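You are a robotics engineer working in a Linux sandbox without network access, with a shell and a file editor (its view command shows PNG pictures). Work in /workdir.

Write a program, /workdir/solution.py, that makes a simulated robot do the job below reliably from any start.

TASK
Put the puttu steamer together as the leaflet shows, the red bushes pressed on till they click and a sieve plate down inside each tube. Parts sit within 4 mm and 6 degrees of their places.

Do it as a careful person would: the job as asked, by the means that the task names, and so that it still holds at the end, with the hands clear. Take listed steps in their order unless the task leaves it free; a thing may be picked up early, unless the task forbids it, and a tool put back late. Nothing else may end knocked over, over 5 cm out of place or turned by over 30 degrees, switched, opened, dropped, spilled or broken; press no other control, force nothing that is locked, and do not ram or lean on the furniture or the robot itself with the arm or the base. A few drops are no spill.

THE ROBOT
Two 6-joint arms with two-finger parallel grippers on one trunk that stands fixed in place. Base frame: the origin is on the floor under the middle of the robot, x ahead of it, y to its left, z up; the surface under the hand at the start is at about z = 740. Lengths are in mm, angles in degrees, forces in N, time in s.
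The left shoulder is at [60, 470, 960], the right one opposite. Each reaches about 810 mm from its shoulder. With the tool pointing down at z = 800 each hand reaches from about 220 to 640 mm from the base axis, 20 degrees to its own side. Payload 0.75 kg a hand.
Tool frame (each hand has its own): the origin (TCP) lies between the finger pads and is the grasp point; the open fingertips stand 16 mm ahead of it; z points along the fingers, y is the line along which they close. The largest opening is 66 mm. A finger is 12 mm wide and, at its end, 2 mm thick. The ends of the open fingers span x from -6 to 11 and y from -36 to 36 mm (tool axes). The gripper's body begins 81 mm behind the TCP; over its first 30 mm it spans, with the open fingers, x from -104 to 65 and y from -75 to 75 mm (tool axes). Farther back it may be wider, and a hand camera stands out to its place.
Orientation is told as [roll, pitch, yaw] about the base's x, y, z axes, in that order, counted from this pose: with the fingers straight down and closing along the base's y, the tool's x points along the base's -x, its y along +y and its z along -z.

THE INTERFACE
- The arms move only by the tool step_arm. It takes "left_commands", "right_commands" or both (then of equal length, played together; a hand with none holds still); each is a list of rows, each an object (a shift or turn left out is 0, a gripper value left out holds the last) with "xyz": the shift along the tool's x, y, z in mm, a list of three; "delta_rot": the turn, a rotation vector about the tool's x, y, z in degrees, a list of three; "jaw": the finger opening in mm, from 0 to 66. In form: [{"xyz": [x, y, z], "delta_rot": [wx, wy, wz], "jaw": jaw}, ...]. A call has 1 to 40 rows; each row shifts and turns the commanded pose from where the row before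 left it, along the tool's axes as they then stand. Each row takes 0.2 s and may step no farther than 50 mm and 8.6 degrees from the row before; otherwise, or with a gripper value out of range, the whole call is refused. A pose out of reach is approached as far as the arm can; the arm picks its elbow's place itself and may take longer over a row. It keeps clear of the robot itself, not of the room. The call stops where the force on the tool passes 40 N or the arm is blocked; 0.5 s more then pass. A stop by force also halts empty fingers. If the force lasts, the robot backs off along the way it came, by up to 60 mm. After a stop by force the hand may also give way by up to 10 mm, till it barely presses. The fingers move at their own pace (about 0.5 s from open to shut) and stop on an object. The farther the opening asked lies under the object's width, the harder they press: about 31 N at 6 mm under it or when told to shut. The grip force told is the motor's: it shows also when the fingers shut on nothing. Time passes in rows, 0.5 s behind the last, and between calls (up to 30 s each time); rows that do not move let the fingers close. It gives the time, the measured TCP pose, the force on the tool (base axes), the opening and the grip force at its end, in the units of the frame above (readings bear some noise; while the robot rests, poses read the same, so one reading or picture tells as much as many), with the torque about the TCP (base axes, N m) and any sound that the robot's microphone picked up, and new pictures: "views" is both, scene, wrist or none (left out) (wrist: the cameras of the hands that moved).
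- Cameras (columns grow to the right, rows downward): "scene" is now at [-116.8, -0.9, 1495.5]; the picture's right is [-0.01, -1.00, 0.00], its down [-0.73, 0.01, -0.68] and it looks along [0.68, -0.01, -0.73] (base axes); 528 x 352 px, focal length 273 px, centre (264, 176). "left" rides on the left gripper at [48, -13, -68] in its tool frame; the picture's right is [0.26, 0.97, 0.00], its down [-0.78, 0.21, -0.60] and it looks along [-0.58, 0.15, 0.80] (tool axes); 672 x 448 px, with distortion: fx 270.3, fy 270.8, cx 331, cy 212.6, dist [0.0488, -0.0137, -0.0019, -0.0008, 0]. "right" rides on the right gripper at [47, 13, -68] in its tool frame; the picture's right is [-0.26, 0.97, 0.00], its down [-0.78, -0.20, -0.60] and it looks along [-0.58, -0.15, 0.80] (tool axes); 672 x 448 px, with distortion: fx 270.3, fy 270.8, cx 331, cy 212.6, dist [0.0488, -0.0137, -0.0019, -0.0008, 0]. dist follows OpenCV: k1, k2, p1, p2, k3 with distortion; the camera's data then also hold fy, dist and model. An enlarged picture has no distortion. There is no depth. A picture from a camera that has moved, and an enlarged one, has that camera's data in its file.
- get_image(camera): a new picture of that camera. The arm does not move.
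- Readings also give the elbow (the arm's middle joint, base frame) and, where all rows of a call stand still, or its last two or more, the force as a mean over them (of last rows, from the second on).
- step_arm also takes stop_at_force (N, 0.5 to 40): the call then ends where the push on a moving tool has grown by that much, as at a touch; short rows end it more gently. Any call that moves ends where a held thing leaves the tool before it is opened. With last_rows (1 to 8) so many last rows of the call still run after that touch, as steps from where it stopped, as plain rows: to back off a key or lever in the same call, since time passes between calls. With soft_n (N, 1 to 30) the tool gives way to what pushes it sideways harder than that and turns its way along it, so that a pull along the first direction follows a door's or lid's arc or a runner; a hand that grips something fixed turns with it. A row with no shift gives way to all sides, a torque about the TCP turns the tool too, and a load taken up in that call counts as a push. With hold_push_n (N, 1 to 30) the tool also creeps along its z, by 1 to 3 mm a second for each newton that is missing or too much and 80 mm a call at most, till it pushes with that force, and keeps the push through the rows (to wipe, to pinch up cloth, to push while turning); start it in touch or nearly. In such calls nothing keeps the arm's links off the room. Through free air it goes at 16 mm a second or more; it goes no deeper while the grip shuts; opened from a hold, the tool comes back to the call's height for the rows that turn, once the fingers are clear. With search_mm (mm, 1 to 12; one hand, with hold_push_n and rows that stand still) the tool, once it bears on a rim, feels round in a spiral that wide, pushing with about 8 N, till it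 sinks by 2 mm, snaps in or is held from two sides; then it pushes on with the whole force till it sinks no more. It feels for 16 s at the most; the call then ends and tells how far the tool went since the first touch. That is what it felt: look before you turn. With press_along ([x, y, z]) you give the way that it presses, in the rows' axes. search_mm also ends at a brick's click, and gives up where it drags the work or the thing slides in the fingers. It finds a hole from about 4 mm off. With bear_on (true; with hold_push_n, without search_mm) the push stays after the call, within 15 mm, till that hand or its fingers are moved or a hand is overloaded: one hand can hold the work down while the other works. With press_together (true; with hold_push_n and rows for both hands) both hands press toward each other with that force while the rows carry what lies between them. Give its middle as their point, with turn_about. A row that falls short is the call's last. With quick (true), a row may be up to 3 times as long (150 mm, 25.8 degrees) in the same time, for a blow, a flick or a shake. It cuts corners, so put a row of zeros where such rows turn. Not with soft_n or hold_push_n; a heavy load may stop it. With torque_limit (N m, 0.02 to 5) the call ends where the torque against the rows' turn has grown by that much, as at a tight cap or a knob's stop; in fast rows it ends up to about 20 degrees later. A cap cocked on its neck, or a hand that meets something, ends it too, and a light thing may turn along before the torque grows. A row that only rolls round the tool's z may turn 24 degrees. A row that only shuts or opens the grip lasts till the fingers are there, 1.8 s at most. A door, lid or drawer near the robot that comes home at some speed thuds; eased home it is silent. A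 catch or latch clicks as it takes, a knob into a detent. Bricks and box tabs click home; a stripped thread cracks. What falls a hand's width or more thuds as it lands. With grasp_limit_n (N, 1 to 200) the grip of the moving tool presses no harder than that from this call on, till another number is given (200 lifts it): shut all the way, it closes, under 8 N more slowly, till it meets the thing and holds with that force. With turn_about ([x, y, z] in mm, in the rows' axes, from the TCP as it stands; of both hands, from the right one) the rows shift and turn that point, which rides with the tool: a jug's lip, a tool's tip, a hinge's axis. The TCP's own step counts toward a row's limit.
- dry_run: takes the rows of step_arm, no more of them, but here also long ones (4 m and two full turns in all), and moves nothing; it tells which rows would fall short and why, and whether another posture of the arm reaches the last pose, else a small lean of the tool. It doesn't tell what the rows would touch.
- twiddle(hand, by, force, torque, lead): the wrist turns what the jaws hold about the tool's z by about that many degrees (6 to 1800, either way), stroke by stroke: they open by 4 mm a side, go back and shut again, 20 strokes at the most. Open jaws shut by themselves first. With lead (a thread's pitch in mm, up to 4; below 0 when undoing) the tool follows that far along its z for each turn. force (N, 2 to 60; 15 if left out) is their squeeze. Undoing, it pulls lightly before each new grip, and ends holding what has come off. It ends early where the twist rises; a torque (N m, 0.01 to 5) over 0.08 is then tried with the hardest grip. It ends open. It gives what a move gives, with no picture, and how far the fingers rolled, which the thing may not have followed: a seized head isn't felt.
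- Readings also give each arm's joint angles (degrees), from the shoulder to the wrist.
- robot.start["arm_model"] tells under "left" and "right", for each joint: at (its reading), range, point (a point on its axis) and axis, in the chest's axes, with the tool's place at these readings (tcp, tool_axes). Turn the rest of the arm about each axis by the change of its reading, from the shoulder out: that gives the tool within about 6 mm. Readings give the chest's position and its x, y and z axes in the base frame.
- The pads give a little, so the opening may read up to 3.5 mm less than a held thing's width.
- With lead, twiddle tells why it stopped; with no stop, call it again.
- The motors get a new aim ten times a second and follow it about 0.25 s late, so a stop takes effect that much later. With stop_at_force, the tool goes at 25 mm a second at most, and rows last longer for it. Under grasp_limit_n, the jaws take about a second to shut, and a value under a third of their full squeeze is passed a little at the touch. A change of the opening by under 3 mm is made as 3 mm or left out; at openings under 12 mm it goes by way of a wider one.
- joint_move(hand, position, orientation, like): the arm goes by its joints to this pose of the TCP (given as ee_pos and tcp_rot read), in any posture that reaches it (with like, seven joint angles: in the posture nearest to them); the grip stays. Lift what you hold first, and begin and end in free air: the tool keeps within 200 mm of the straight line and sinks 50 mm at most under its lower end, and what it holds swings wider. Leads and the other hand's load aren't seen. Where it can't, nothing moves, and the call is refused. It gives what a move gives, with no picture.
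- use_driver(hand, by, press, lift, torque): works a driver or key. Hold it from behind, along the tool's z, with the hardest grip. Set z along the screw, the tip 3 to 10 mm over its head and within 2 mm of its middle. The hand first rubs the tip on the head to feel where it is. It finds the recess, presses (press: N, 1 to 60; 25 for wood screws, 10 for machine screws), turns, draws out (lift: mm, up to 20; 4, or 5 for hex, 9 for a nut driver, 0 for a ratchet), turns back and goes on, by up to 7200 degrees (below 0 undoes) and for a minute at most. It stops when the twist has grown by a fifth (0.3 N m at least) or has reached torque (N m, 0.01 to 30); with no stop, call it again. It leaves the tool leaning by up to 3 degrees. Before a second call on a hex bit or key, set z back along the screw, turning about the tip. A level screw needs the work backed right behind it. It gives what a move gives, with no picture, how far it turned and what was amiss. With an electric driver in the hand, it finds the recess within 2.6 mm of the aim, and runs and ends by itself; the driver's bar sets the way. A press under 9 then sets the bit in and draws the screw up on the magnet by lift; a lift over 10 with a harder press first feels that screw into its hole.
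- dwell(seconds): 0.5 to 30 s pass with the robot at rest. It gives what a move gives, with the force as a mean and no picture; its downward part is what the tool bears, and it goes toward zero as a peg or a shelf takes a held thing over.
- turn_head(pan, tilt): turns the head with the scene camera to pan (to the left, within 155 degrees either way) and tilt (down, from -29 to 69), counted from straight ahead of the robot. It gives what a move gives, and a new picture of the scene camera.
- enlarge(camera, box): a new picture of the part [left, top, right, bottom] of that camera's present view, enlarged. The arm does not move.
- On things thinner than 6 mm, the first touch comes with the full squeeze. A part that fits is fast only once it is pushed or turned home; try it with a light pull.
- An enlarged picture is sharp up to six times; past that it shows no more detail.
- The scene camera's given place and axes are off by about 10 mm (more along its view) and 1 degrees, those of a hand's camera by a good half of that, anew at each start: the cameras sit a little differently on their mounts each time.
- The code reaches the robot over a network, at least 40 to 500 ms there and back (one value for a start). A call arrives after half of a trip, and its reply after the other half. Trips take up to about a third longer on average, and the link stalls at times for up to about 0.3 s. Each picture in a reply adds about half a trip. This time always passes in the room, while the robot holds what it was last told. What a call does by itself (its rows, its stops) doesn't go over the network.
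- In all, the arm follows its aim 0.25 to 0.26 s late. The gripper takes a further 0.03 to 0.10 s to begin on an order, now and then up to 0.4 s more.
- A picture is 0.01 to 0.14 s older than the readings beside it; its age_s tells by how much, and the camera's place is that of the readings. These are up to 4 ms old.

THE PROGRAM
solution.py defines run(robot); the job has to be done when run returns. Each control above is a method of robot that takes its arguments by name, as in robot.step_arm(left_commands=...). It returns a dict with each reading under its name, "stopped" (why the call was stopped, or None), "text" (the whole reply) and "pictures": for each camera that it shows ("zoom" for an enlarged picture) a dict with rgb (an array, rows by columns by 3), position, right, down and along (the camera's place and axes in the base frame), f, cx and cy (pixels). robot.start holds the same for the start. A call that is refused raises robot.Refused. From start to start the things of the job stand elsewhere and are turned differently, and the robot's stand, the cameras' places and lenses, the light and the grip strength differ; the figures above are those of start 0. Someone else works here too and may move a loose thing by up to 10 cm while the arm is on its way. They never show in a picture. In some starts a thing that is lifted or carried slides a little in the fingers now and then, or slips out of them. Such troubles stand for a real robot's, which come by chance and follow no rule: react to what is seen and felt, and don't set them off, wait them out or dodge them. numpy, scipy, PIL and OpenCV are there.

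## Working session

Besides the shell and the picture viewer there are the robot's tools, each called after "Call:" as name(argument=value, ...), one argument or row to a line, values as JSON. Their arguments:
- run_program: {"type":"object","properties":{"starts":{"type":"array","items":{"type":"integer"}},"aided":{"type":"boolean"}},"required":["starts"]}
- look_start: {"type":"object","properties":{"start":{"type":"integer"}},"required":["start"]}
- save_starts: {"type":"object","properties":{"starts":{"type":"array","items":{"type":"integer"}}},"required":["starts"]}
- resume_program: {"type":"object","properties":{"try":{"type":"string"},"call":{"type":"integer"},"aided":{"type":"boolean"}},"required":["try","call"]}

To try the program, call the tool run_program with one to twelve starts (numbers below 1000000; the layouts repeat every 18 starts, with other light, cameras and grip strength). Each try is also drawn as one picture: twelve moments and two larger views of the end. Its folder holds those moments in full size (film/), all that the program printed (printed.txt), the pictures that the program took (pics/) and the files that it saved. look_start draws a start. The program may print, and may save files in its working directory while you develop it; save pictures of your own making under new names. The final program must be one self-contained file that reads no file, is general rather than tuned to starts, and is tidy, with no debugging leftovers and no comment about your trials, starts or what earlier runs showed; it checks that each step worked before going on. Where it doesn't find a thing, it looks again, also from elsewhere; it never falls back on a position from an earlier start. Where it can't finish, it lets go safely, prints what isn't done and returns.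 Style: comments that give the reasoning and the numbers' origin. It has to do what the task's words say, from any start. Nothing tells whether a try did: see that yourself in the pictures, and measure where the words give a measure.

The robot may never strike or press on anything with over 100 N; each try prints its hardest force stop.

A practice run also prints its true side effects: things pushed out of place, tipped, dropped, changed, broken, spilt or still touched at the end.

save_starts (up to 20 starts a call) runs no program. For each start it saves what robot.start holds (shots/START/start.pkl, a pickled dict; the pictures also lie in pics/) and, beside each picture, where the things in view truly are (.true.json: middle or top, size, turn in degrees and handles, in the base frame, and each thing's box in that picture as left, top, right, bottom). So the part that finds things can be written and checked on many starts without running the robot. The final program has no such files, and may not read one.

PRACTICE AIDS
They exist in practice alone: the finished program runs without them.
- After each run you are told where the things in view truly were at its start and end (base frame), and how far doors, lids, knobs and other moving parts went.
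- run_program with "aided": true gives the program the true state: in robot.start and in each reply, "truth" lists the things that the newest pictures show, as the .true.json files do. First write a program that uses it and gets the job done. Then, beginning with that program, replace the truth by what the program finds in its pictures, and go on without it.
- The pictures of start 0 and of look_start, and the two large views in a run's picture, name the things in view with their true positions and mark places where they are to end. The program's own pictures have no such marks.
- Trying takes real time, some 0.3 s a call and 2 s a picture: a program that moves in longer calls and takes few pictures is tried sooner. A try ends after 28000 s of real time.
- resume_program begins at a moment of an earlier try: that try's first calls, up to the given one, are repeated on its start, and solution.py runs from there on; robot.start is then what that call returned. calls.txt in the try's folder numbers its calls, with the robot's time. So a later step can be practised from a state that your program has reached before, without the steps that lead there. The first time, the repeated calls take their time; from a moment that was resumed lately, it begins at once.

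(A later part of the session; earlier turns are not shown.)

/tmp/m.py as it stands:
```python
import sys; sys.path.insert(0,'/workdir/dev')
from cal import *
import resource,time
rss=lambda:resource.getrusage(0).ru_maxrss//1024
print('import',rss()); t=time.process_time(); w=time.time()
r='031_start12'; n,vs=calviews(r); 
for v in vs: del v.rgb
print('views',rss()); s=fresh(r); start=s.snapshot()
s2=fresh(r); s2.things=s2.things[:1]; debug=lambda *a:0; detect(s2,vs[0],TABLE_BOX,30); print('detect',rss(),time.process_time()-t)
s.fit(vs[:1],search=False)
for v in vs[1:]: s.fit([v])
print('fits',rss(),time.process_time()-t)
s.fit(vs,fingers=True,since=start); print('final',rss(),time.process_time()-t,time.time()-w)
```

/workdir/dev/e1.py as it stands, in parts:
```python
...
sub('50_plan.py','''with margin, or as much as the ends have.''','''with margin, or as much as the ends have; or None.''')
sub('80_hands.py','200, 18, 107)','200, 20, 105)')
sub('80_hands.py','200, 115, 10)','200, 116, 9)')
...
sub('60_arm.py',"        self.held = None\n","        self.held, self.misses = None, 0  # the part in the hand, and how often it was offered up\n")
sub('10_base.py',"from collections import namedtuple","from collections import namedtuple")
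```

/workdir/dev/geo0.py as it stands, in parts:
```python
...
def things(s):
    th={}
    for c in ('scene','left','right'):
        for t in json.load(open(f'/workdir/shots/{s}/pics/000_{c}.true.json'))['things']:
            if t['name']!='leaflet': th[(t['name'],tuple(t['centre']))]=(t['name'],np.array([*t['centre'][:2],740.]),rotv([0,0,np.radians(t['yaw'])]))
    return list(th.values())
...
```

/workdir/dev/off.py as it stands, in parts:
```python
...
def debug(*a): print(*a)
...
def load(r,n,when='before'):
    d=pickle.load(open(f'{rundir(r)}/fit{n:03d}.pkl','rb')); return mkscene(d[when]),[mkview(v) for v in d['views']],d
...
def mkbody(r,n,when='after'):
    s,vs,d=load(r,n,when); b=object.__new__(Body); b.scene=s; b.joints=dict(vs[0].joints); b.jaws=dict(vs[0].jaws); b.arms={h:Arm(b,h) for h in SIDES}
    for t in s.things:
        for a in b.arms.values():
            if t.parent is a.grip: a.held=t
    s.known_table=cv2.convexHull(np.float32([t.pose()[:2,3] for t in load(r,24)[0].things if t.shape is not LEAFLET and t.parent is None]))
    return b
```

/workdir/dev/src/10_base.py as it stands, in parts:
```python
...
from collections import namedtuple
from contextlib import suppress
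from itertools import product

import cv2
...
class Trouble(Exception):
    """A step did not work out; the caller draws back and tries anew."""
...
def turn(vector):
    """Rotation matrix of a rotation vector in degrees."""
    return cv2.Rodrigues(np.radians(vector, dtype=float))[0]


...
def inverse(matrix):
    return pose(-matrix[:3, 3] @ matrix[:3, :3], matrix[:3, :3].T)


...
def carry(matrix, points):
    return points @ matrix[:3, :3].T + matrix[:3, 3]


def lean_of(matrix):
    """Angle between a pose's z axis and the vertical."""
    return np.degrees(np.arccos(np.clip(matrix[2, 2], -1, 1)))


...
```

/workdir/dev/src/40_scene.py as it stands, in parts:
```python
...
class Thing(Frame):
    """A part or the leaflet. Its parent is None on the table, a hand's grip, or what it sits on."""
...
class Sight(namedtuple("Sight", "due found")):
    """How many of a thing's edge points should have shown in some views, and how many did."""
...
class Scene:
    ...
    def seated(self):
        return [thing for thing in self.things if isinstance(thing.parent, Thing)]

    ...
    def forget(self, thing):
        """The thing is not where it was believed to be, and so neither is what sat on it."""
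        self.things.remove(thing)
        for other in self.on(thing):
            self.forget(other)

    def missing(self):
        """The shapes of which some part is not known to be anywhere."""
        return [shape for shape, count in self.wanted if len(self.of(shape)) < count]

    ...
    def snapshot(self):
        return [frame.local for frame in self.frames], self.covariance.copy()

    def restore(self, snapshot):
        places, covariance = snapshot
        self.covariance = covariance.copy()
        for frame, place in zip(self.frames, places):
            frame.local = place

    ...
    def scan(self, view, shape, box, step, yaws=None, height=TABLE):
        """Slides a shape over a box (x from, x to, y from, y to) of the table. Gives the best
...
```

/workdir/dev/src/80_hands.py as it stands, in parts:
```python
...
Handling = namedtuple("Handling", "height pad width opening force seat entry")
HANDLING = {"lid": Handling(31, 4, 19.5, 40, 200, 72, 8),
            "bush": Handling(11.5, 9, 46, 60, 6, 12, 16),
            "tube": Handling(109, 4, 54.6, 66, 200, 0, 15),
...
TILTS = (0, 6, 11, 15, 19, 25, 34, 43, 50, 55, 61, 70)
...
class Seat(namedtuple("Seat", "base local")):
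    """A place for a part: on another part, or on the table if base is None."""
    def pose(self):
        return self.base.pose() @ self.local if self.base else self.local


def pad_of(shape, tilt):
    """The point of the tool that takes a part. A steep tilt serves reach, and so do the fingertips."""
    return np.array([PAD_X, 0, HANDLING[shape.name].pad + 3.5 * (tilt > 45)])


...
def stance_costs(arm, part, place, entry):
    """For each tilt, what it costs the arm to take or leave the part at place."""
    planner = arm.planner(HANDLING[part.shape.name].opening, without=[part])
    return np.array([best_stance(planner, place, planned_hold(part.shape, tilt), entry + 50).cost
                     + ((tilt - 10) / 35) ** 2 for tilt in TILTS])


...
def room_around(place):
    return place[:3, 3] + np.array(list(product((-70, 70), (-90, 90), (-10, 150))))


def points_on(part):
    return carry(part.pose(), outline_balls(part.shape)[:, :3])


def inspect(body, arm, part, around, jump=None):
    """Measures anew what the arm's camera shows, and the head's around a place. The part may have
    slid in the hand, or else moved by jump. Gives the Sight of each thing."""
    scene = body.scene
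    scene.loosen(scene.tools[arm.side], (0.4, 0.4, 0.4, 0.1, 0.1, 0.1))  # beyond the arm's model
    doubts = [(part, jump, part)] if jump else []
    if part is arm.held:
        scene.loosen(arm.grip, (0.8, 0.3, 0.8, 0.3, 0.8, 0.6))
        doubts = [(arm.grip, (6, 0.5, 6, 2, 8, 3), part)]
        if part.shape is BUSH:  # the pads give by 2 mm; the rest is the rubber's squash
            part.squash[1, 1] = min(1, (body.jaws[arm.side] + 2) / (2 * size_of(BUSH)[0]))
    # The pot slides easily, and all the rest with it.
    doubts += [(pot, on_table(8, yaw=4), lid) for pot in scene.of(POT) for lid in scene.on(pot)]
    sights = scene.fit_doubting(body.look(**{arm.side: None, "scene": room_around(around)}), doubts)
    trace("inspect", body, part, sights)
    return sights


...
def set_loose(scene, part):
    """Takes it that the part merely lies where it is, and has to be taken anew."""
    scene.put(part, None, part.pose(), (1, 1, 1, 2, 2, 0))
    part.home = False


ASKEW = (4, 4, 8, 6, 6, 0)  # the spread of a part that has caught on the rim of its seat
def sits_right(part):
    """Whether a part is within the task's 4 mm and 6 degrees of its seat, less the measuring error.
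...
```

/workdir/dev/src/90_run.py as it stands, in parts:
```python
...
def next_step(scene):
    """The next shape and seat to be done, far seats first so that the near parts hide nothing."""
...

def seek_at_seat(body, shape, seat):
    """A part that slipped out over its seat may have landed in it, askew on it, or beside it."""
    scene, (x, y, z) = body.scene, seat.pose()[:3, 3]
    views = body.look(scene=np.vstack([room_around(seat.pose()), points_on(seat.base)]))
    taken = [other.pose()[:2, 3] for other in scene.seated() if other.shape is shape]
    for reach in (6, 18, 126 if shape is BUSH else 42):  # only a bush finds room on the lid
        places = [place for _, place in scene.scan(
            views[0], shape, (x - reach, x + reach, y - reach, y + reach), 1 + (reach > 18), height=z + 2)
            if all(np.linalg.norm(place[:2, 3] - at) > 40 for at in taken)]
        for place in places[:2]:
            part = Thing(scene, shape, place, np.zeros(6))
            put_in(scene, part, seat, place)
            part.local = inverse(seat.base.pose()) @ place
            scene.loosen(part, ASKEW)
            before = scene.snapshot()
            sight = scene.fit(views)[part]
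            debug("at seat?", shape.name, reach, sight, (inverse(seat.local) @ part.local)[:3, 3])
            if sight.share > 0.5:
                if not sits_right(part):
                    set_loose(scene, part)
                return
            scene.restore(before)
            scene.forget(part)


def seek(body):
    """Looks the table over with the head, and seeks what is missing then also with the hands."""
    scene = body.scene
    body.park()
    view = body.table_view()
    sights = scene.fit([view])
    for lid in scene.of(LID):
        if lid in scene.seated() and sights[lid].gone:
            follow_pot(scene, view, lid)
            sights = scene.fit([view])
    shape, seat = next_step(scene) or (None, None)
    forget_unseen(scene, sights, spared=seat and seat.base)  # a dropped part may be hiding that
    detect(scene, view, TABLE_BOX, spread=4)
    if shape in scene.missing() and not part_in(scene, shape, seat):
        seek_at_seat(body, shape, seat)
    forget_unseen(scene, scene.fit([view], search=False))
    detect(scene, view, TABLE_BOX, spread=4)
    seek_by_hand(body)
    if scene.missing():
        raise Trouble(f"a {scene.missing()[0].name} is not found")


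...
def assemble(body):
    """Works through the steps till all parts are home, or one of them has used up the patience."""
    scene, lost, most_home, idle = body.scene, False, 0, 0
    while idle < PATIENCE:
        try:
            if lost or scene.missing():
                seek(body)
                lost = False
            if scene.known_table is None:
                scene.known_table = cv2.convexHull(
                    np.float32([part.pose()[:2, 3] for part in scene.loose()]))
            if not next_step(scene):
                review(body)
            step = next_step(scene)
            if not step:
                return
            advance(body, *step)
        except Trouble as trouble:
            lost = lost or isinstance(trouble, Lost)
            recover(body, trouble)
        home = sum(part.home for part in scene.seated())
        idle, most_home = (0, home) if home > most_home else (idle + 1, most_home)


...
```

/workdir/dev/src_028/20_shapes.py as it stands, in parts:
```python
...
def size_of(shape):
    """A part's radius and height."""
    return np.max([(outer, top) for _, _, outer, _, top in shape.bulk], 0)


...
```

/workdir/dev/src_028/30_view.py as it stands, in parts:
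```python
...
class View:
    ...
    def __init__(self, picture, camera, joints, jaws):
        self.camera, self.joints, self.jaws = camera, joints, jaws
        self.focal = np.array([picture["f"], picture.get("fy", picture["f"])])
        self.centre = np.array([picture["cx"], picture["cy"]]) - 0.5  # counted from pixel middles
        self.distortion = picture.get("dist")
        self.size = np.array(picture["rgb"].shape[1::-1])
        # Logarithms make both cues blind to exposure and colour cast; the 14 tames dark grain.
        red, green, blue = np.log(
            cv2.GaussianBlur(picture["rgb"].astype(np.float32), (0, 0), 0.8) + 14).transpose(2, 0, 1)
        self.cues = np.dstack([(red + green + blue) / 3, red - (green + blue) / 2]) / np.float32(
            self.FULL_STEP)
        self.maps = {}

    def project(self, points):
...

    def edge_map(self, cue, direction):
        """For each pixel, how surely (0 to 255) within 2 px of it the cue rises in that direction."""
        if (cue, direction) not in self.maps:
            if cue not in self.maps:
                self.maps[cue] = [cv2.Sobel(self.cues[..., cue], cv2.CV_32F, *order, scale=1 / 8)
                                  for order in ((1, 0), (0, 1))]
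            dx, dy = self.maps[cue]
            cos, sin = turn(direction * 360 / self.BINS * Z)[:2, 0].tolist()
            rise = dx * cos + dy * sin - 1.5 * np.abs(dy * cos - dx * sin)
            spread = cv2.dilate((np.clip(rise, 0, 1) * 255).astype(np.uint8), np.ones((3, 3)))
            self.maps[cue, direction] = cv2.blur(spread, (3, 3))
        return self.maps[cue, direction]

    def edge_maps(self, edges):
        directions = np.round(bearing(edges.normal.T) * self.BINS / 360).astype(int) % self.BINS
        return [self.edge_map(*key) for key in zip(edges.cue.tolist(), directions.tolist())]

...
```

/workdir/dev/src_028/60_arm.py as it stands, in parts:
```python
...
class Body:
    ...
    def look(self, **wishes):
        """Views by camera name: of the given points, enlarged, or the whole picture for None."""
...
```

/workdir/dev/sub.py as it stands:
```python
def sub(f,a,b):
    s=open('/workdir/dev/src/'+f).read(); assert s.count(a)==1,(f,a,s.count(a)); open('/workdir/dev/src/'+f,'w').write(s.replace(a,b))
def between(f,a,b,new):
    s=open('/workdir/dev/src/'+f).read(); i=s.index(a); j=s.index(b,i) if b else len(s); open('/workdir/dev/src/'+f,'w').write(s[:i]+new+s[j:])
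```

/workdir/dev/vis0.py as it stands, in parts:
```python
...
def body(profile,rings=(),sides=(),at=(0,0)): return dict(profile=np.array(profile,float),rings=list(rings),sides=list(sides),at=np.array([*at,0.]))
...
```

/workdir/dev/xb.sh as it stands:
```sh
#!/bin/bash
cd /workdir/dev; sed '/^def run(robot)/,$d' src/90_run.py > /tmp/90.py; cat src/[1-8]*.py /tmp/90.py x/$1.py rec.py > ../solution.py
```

```bash
cd /workdir/dev && cat > /tmp/e.py <<'E'
import sys; sys.path.insert(0,'/workdir/dev')
from sub import *
sub('10_base.py','from contextlib import suppress\n','from contextlib import suppress\nfrom functools import lru_cache\n')
sub('30_view.py','''            self.FULL_STEP)
        self.maps = {}
''','''            self.FULL_STEP)
''')
between('30_view.py','    def edge_map(self','    def edge_maps','''    @lru_cache(maxsize=2)
    def gradient(self, cue):
        return [cv2.Sobel(self.cues[..., cue], cv2.CV_32F, *order, scale=1 / 8)
                for order in ((1, 0), (0, 1))]

    @lru_cache(maxsize=4 * BINS)  # both cues of two views
    def edge_map(self, cue, direction):
        """For each pixel, how surely (0 to 255) within 2 px of it the cue rises that way."""
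        dx, dy = self.gradient(cue)
        cos, sin = turn(direction * 360 / self.BINS * Z)[:2, 0].tolist()
        rise = dx * cos + dy * sin - 1.5 * np.abs(dy * cos - dx * sin)
        spread = cv2.dilate((np.clip(rise, 0, 1) * 255).astype(np.uint8), np.ones((3, 3)))
        return cv2.blur(spread, (3, 3))

''')
sub('80_hands.py','"bush": Handling(11.5, 9, 46, 60, 6, 12, 16)','"bush": Handling(11.5, 9, 46.5, 60, 1.5, 12, 16)')
sub('80_hands.py','''# the pads give by 2 mm; the rest is the rubber's squash
            part.squash[1, 1] = min(1, (body.jaws[arm.side] + 2)''','''# the pads give by 1 mm; the rest is the rubber's squash
            part.squash[1, 1] = min(1, (body.jaws[arm.side] + 1)''')
sub('80_hands.py','3.5 * (tilt > 45)','3.5 * (tilt > 50)')
sub('80_hands.py','''+ ((tilt - 10) / 35) ** 2 for tilt in TILTS])''','''+ ((tilt - 10) / 35) ** 2 + (tilt > 50) for tilt in TILTS])''')
sub('80_hands.py','part.pose(), (1, 1, 1, 2, 2, 0))','part.pose(), (2, 2, 2, 3, 3, 0))')
between('90_run.py','def seek_at_seat','def seek(body)','''def seek_at_seat(body, shape, seat):
    """A part that slipped out over its seat may have landed in it, cocked on it, or beside it."""
    scene, (x, y, z), (radius, top) = body.scene, seat.pose()[:3, 3], size_of(shape)
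    view, = body.look(scene=np.vstack([room_around(seat.pose()), points_on(seat.base)]))
    taken = [other.pose()[:2, 3] for other in scene.seated() if other.shape is shape]
    reach = 126 if shape is BUSH else 18  # only a bush finds room elsewhere on the lid
    places = [place for _, place in scene.scan(view, shape, (x - reach, x + reach, y - reach, y + reach),
                                               1.5, height=z + 2)
              if all(np.linalg.norm(place[:2, 3] - at) > 40 for at in taken)]
    # It may lean any way, with one side of its foot on a rim.
    leans = [np.eye(4)] + [pose(0.3 * radius * Z, turn(18 * turn(angle * Z)[:, 0]))
                           for angle in range(0, 360, 60) if shape is not LID]
    part = Thing(scene, shape, np.eye(4), np.zeros(6))
    part.seat, before, best = seat, scene.snapshot(), (Sight(0, 0), None)
    for place, lean in product([seat.pose(), *places[:2]], leans):
        scene.restore(before)
        scene.put(part, seat.base, inverse(seat.base.pose()) @ place @ lean, ASKEW + 4 * (shape is LID) * np.eye(6)[5])
        sight = scene.fit([view])[part]
        if sight.share > best[0].share + 0.03:
            best = sight, scene.snapshot()
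    scene.restore(best[1] if best[0].share > 0.55 else before)
    debug("at seat?", shape.name, best[0], (inverse(seat.local) @ part.local)[:3, 3], lean_of(part.local))
    if best[0].share <= 0.55:
        scene.forget(part)
    elif not sits_right(part):
        set_loose(scene, part)


''')
sub('90_run.py','''    """Looks the table over with the head, and seeks what is missing then also with the hands."""''','''    """Looks the table over with the head, and seeks what is missing then also with the hands.
    Tells if all parts are found."""''')
sub('90_run.py','''    if scene.missing():
        raise Trouble(f"a {scene.missing()[0].name} is not found")
''','''    return not scene.missing()
''')
sub('90_run.py','''            if lost or scene.missing():
                seek(body)
                lost = False
''','''            if (lost or scene.missing()) and not (seek(body) or seek(body)):
                print(f"a {scene.missing()[0].name} is not found")
                return
            lost = False
''')
E
python3 /tmp/e.py; ./build.sh dev; python3 /tmp/m.py | grep -v "^detect scene"; cat > /tmp/t.py <<'E'
import sys; sys.path.insert(0,'/workdir/dev')
from off import *
import time
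for r,n in (('030_start7',46),('031_start12',39)):
    s,vs,d=load(r,n); print([v.camera for v in vs],vs[0].size)
    b=mkbody(r,n-(n==39),'after' if n==39 else 'before'); s=b.scene; b.look=lambda **k:vs; b.joints=vs[0].joints
    for t in s.seated(): t.home=True; t.seat=Seat(t.parent,pose((0,0,72)))
    t=time.time(); seek_at_seat(b,*next_step(s)); p=s.things[-1]; print(time.time()-t,p.shape.name,carry(p.pose(),7.5*Z),p.pose()[:3,2],s.of(POT)[0].pose()[:3,3])
E
python3 /tmp/t.py
```

```text
import 85
views 181
detect 245 7.740695081999999
fits 248 14.709154354999999
final 258 19.901265985000002 22.905385971069336
['scene'] [2112  704]
at seat? lid Sight(due=np.float64(189.0), found=np.float64(188.0)) [ 0.26  1.39 -0.35] 0.21927630188150748
sits lid [ 0.26  1.39 -0.35] 0.2
1.6896076202392578 lid [366.49  32.12 818.9 ] [-0.  0.  1.] [366.13  30.76 739.74]
['scene'] [528 352]
at seat? bush Sight(due=np.float64(110.0), found=np.float64(97.44750213623047)) [ 1.72 -5.08  2.3 ] 18.902664843985285
sits bush [ 1.72 -5.08  2.3 ] 18.9
5.317998170852661 bush [487.33  56.48 833.01] [ 0.27 -0.18  0.95] [450.32  21.94 739.62]
```

Call:
run_program(
  starts=[30,34,41,19,21,27],
  aided=true,
)

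```text
start 30: the program ran to its end; ended at 1685 s after 1457 calls; force stops 0; side effects: none; picture: runs/034_start30/film.png
truly, at the start (base frame, mm): steamer pot middle [450.0, 28.0, 780.0], turned -83.0 degrees; nozzle lid middle [477.0, 270.0, 762.0], turned 80.0 degrees; puttu tube middle [627.0, -152.0, 803.0], turned 161.0 degrees; sieve plate middle [450.0, -132.0, 797.0], turned -121.0 degrees; vented cap middle [292.0, -399.0, 760.0], turned 169.0 degrees; puttu tube middle [277.0, 14.0, 803.0], turned -143.0 degrees; sieve plate middle [624.0, -281.0, 797.0], turned -178.0 degrees; vented cap middle [263.0, -145.0, 760.0], turned -146.0 degrees; puttu tube middle [389.0, -483.0, 803.0], turned 129.0 degrees; sieve plate middle [423.0, -261.0, 797.0], turned 134.0 degrees; vented cap middle [594.0, -363.0, 760.0], turned -84.0 degrees; rubber bush middle [235.0, 112.0, 747.0], turned -94.0 degrees; rubber bush middle [331.0, 212.0, 747.0], turned -72.0 degrees; rubber bush middle [286.0, 380.0, 747.0], turned -177.0 degrees; leaflet middle [718.0, 186.0, 873.0], turned -86.0 degrees
truly, at the end (base frame, mm): steamer pot middle [450.0, 27.0, 780.0], turned -83.0 degrees; nozzle lid middle [450.0, 26.0, 834.0], turned 35.0 degrees; puttu tube middle [431.0, -17.0, 886.0], turned 176.0 degrees; vented cap middle [423.0, 65.0, 960.0], turned 94.0 degrees; puttu tube middle [497.0, 30.0, 886.0], turned -82.0 degrees; vented cap middle [431.0, -16.0, 960.0], turned 155.0 degrees; puttu tube middle [424.0, 64.0, 886.0], turned -88.0 degrees; vented cap middle [497.0, 30.0, 960.0], turned -100.0 degrees
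the lid slipped out of the fingers
the bush slipped out of the fingers
the bush slipped out of the fingers
the bush slipped out of the fingers
the tube slipped out of the fingers
the cap is not where it was
the cap slipped out of the fingers
the steamer is put together
cpu 246 calls 1457 MB 279

start 34: the program ran to its end; ended at 892 s after 675 calls; force stops 0; side effects: none; picture: runs/034_start34/film.png
truly, at the start (base frame, mm): steamer pot middle [499.0, 77.0, 780.0], turned -88.0 degrees; nozzle lid middle [542.0, 322.0, 762.0], turned -108.0 degrees; puttu tube middle [536.0, -118.0, 803.0], turned -77.0 degrees; sieve plate middle [538.0, -314.0, 797.0], turned 76.0 degrees; vented cap middle [317.0, -21.0, 760.0], turned 174.0 degrees; puttu tube middle [431.0, -226.0, 803.0], turned 87.0 degrees; sieve plate middle [349.0, -293.0, 797.0], turned 99.0 degrees; vented cap middle [412.0, -102.0, 760.0], turned -71.0 degrees; puttu tube middle [548.0, -232.0, 803.0], turned -67.0 degrees; sieve plate middle [693.0, -274.0, 797.0], turned 66.0 degrees; vented cap middle [296.0, -400.0, 760.0], turned 179.0 degrees; rubber bush middle [338.0, 87.0, 747.0], turned -93.0 degrees; rubber bush middle [413.0, 498.0, 747.0], turned 47.0 degrees; rubber bush middle [367.0, 353.0, 747.0], turned -41.0 degrees
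truly, at the end (base frame, mm): steamer pot middle [499.0, 77.0, 780.0], turned -88.0 degrees; nozzle lid middle [498.0, 76.0, 834.0], turned -152.0 degrees; puttu tube middle [536.0, -118.0, 803.0], turned -77.0 degrees; sieve plate middle [538.0, -314.0, 797.0], turned 76.0 degrees; vented cap middle [317.0, -21.0, 760.0], turned 174.0 degrees; puttu tube middle [431.0, -226.0, 803.0], turned 87.0 degrees; sieve plate middle [349.0, -293.0, 797.0], turned 99.0 degrees; vented cap middle [412.0, -102.0, 760.0], turned -71.0 degrees; puttu tube middle [548.0, -232.0, 803.0], turned -67.0 degrees; sieve plate middle [693.0, -274.0, 797.0], turned 66.0 degrees; vented cap middle [296.0, -400.0, 760.0], turned 179.0 degrees; rubber bush middle [525.0, 117.0, 839.0], turned -172.0 degrees; rubber bush middle [413.0, 498.0, 747.0], turned 47.0 degrees; rubber bush middle [367.0, 353.0, 747.0], turned -41.0 degrees
the bush slipped out of the fingers
the bush slipped out of the fingers
the bush slipped out of the fingers
the bush is not where it was
the bush is not where it was
the bush is not where it was
the bush is not where it was
the bush is not where it was
the bush is not where it was
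the bush is not where it was
the bush is not where it was
the bush is not where it was
not in place: bush (3 of 3), tube (3 of 3), cap (3 of 3), sieve (3 of 3)
cpu 188 calls 675 MB 280

start 41: the program ran to its end; ended at 1082 s after 905 calls; force stops 0; side effects: puttu tube1 on the floor; picture: runs/034_start41/film.png
truly, at the start (base frame, mm): steamer pot middle [496.0, 65.0, 780.0], turned -89.0 degrees; nozzle lid middle [560.0, 285.0, 762.0], turned -70.0 degrees; puttu tube middle [632.0, -206.0, 803.0], turned -38.0 degrees; sieve plate middle [477.0, -121.0, 797.0], turned -28.0 degrees; vented cap middle [357.0, -87.0, 760.0], turned 44.0 degrees; puttu tube middle [701.0, -76.0, 803.0], turned 141.0 degrees; sieve plate middle [568.0, -89.0, 797.0], turned 146.0 degrees; vented cap middle [446.0, -250.0, 760.0], turned -98.0 degrees; puttu tube middle [732.0, -334.0, 803.0], turned 103.0 degrees; sieve plate middle [536.0, -331.0, 797.0], turned -167.0 degrees; vented cap middle [494.0, -454.0, 760.0], turned -17.0 degrees; rubber bush middle [377.0, 244.0, 747.0], turned 22.0 degrees; rubber bush middle [366.0, 381.0, 747.0], turned -50.0 degrees; rubber bush middle [473.0, 446.0, 747.0], turned -141.0 degrees
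truly, at the end (base frame, mm): steamer pot middle [496.0, 65.0, 780.0], turned -89.0 degrees; nozzle lid middle [496.0, 65.0, 834.0], turned -113.0 degrees; puttu tube middle [539.0, 46.0, 886.0], turned 39.0 degrees; sieve plate middle [477.0, -121.0, 797.0], turned -28.0 degrees; vented cap middle [357.0, -87.0, 760.0], turned 44.0 degrees; puttu tube middle [343.0, 127.0, 28.0], turned 51.0 degrees; sieve plate middle [568.0, -89.0, 797.0], turned 146.0 degrees; vented cap middle [446.0, -250.0, 760.0], turned -98.0 degrees; puttu tube middle [491.0, 112.0, 886.0], turned 90.0 degrees; sieve plate middle [536.0, -331.0, 797.0], turned -167.0 degrees; vented cap middle [494.0, -454.0, 760.0], turned -17.0 degrees; rubber bush middle [459.0, 37.0, 832.0], turned -124.0 degrees
the tube slipped out of the fingers
the tube stays 14 mm over its place
the tube slipped out of the fingers
the right arm stopped: out of reach
a tube is not found
not in place: tube (1 of 3), cap (3 of 3), sieve (3 of 3)
cpu 151 calls 905 MB 281

start 19: the program ran to its end; ended at 2276 s after 1532 calls; force stops 0; side effects: none; picture: runs/034_start19/film.png
truly, at the start (base frame, mm): steamer pot middle [416.0, 87.0, 780.0], turned 179.0 degrees; nozzle lid middle [498.0, 375.0, 762.0], turned -68.0 degrees; puttu tube middle [495.0, -125.0, 803.0], turned 176.0 degrees; sieve plate middle [628.0, -74.0, 797.0], turned -87.0 degrees; vented cap middle [264.0, -11.0, 760.0], turned -108.0 degrees; puttu tube middle [615.0, 13.0, 803.0], turned -100.0 degrees; sieve plate middle [431.0, -208.0, 797.0], turned -53.0 degrees; vented cap middle [279.0, -148.0, 760.0], turned -103.0 degrees; puttu tube middle [588.0, -250.0, 803.0], turned -6.0 degrees; sieve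 plate middle [509.0, -309.0, 797.0], turned -171.0 degrees; vented cap middle [232.0, -293.0, 760.0], turned -88.0 degrees; rubber bush middle [275.0, 173.0, 747.0], turned -57.0 degrees; rubber bush middle [323.0, 321.0, 747.0], turned -83.0 degrees; rubber bush middle [277.0, 433.0, 747.0], turned -81.0 degrees
truly, at the end (base frame, mm): steamer pot middle [416.0, 87.0, 780.0], turned 179.0 degrees; nozzle lid middle [416.0, 88.0, 834.0], turned -99.0 degrees; puttu tube middle [399.0, 131.0, 886.0], turned -139.0 degrees; sieve plate middle [386.0, 52.0, 901.0], turned -56.0 degrees; vented cap middle [463.0, 81.0, 960.0], turned -4.0 degrees; puttu tube middle [386.0, 51.0, 886.0], turned -39.0 degrees; vented cap middle [399.0, 132.0, 960.0], turned -43.0 degrees; puttu tube middle [463.0, 80.0, 886.0], turned 57.0 degrees; vented cap middle [385.0, 52.0, 960.0], turned -178.0 degrees
the lid slipped out of the fingers
the bush slipped out of the fingers
the bush slipped out of the fingers
the tube slipped out of the fingers
the sieve slipped out of the fingers
the sieve stays 9 mm over its place
the steamer is put together
cpu 241 calls 1532 MB 282

start 21: the program ran to its end; ended at 1606 s after 1421 calls; force stops 0; side effects: none; picture: runs/034_start21/film.png
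truly, at the start (base frame, mm): steamer pot middle [380.0, 67.0, 780.0], turned 101.0 degrees; nozzle lid middle [430.0, 333.0, 762.0], turned -21.0 degrees; puttu tube middle [617.0, -10.0, 803.0], turned -162.0 degrees; sieve plate middle [453.0, -354.0, 797.0], turned 4.0 degrees; vented cap middle [495.0, -149.0, 760.0], turned -166.0 degrees; puttu tube middle [387.0, -157.0, 803.0], turned -150.0 degrees; sieve plate middle [322.0, -258.0, 797.0], turned -27.0 degrees; vented cap middle [513.0, -263.0, 760.0], turned -19.0 degrees; puttu tube middle [717.0, -130.0, 803.0], turned 32.0 degrees; sieve plate middle [257.0, -379.0, 797.0], turned 4.0 degrees; vented cap middle [343.0, -403.0, 760.0], turned -23.0 degrees; rubber bush middle [272.0, 220.0, 747.0], turned 8.0 degrees; rubber bush middle [273.0, 294.0, 747.0], turned 105.0 degrees; rubber bush middle [236.0, 405.0, 747.0], turned 24.0 degrees
truly, at the end (base frame, mm): steamer pot middle [380.0, 67.0, 780.0], turned 101.0 degrees; nozzle lid middle [380.0, 66.0, 834.0], turned -64.0 degrees; puttu tube middle [376.0, 20.0, 886.0], turned 167.0 degrees; vented cap middle [423.0, 86.0, 960.0], turned -105.0 degrees; puttu tube middle [423.0, 86.0, 886.0], turned 180.0 degrees; vented cap middle [377.0, 19.0, 960.0], turned -34.0 degrees; puttu tube middle [341.0, 92.0, 886.0], turned 31.0 degrees; vented cap middle [341.0, 92.0, 960.0], turned 127.0 degrees
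the lid slipped out of the fingers
the bush slipped out of the fingers
the bush slipped out of the fingers
the tube slipped out of the fingers
the sieve slipped out of the fingers
the cap slipped out of the fingers
the cap slipped out of the fingers
the steamer is put together
cpu 242 calls 1421 MB 281

start 27: the program ran to its end; ended at 1688 s after 1534 calls; force stops 0; side effects: none; picture: runs/034_start27/film.png
truly, at the start (base frame, mm): steamer pot middle [421.0, 200.0, 780.0], turned -168.0 degrees; nozzle lid middle [453.0, 511.0, 762.0], turned 14.0 degrees; puttu tube middle [678.0, 104.0, 803.0], turned 19.0 degrees; sieve plate middle [594.0, 110.0, 797.0], turned 90.0 degrees; vented cap middle [401.0, 2.0, 760.0], turned 174.0 degrees; puttu tube middle [321.0, 5.0, 803.0], turned 94.0 degrees; sieve plate middle [503.0, -16.0, 797.0], turned -18.0 degrees; vented cap middle [497.0, -286.0, 760.0], turned 94.0 degrees; puttu tube middle [456.0, -124.0, 803.0], turned 12.0 degrees; sieve plate middle [262.0, -95.0, 797.0], turned 158.0 degrees; vented cap middle [658.0, -138.0, 760.0], turned 74.0 degrees; rubber bush middle [253.0, 263.0, 747.0], turned 109.0 degrees; rubber bush middle [270.0, 111.0, 747.0], turned -101.0 degrees; rubber bush middle [242.0, 541.0, 747.0], turned -23.0 degrees; leaflet middle [733.0, 435.0, 873.0], turned -77.0 degrees
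truly, at the end (base frame, mm): steamer pot middle [421.0, 200.0, 780.0], turned -168.0 degrees; nozzle lid middle [420.0, 200.0, 834.0], turned -32.0 degrees; puttu tube middle [372.0, 201.0, 886.0], turned 50.0 degrees; vented cap middle [445.0, 240.0, 960.0], turned -110.0 degrees; puttu tube middle [445.0, 240.0, 886.0], turned 124.0 degrees; vented cap middle [443.0, 158.0, 960.0], turned 169.0 degrees; puttu tube middle [443.0, 158.0, 886.0], turned 88.0 degrees; vented cap middle [372.0, 200.0, 960.0], turned 165.0 degrees
the lid slipped out of the fingers
the bush slipped out of the fingers
the bush slipped out of the fingers
the bush slipped out of the fingers
the bush is not where it was
the tube slipped out of the fingers
the sieve slipped out of the fingers
the sieve slipped out of the fingers
the cap slipped out of the fingers
the cap slipped out of the fingers
the cap slipped out of the fingers
the steamer is put together
cpu 262 calls 1534 MB 276
```

```bash
cd /workdir; ls; ls dev dev/src; wc -l dev/src/*.py; ls runs | tail -20
```

```text
dev
pics
runs
shots
solution.py
start0
dev:
G.pkl
base.py
brief.py
build.sh
cal.py
cal2.py
cams0.pkl
cams3.pkl
cams6.pkl
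deck.py
e1.py
edgestat.py
fing.py
fing2.py
fr.py
fr2.py
geo0.py
geo1.py
geo2.py
grip.py
k1.py
k2.py
k3.py
kin0.py
mont.py
moves.py
off.py
plant.py
plot.py
pnp.py
rec.py
show.py
slide.py
src
src_025
src_028
stress.py
sub.py
t1.py
t2.py
t3.py
t4.py
tr.py
trk.py
tune.py
vis0.py
x
xb.sh

dev/src:
10_base.py
20_shapes.py
30_view.py
40_scene.py
50_plan.py
60_arm.py
70_survey.py
80_hands.py
90_run.py
  161 dev/src/10_base.py
  147 dev/src/20_shapes.py
  128 dev/src/30_view.py
  310 dev/src/40_scene.py
  150 dev/src/50_plan.py
  250 dev/src/60_arm.py
  126 dev/src/70_survey.py
  316 dev/src/80_hands.py
  198 dev/src/90_run.py
 1786 total
030_start25
030_start28
030_start5
030_start7
031_start10
031_start12
031_start13
031_start15
031_start16
031_start17
031_start25
031_start7
032_start12
033_start12
034_start19
034_start21
034_start27
034_start30
034_start34
034_start41
```

```bash
cd /workdir; ls runs/034_start34 | head -30; wc runs/034_start34/debug.txt; cat runs/034_start34/printed.txt | tail -30
```

```text
calls.txt
debug.txt
film
film.png
fit001.pkl
fit002.pkl
fit003.pkl
fit004.pkl
fit005.pkl
fit006.pkl
fit007.pkl
fit008.pkl
fit009.pkl
fit010.pkl
fit011.pkl
fit012.pkl
fit013.pkl
fit014.pkl
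fit015.pkl
fit016.pkl
fit017.pkl
fit018.pkl
fit019.pkl
fit020.pkl
fit021.pkl
fit022.pkl
fit023.pkl
fit024.pkl
fit025.pkl
fit026.pkl
 111 1300 7889 runs/034_start34/debug.txt
the bush slipped out of the fingers
the bush slipped out of the fingers
the bush slipped out of the fingers
the bush is not where it was
the bush is not where it was
the bush is not where it was
the bush is not where it was
the bush is not where it was
the bush is not where it was
the bush is not where it was
the bush is not where it was
the bush is not where it was
not in place: bush (3 of 3), tube (3 of 3), cap (3 of 3), sieve (3 of 3)
cpu 188 calls 675 MB 280
```

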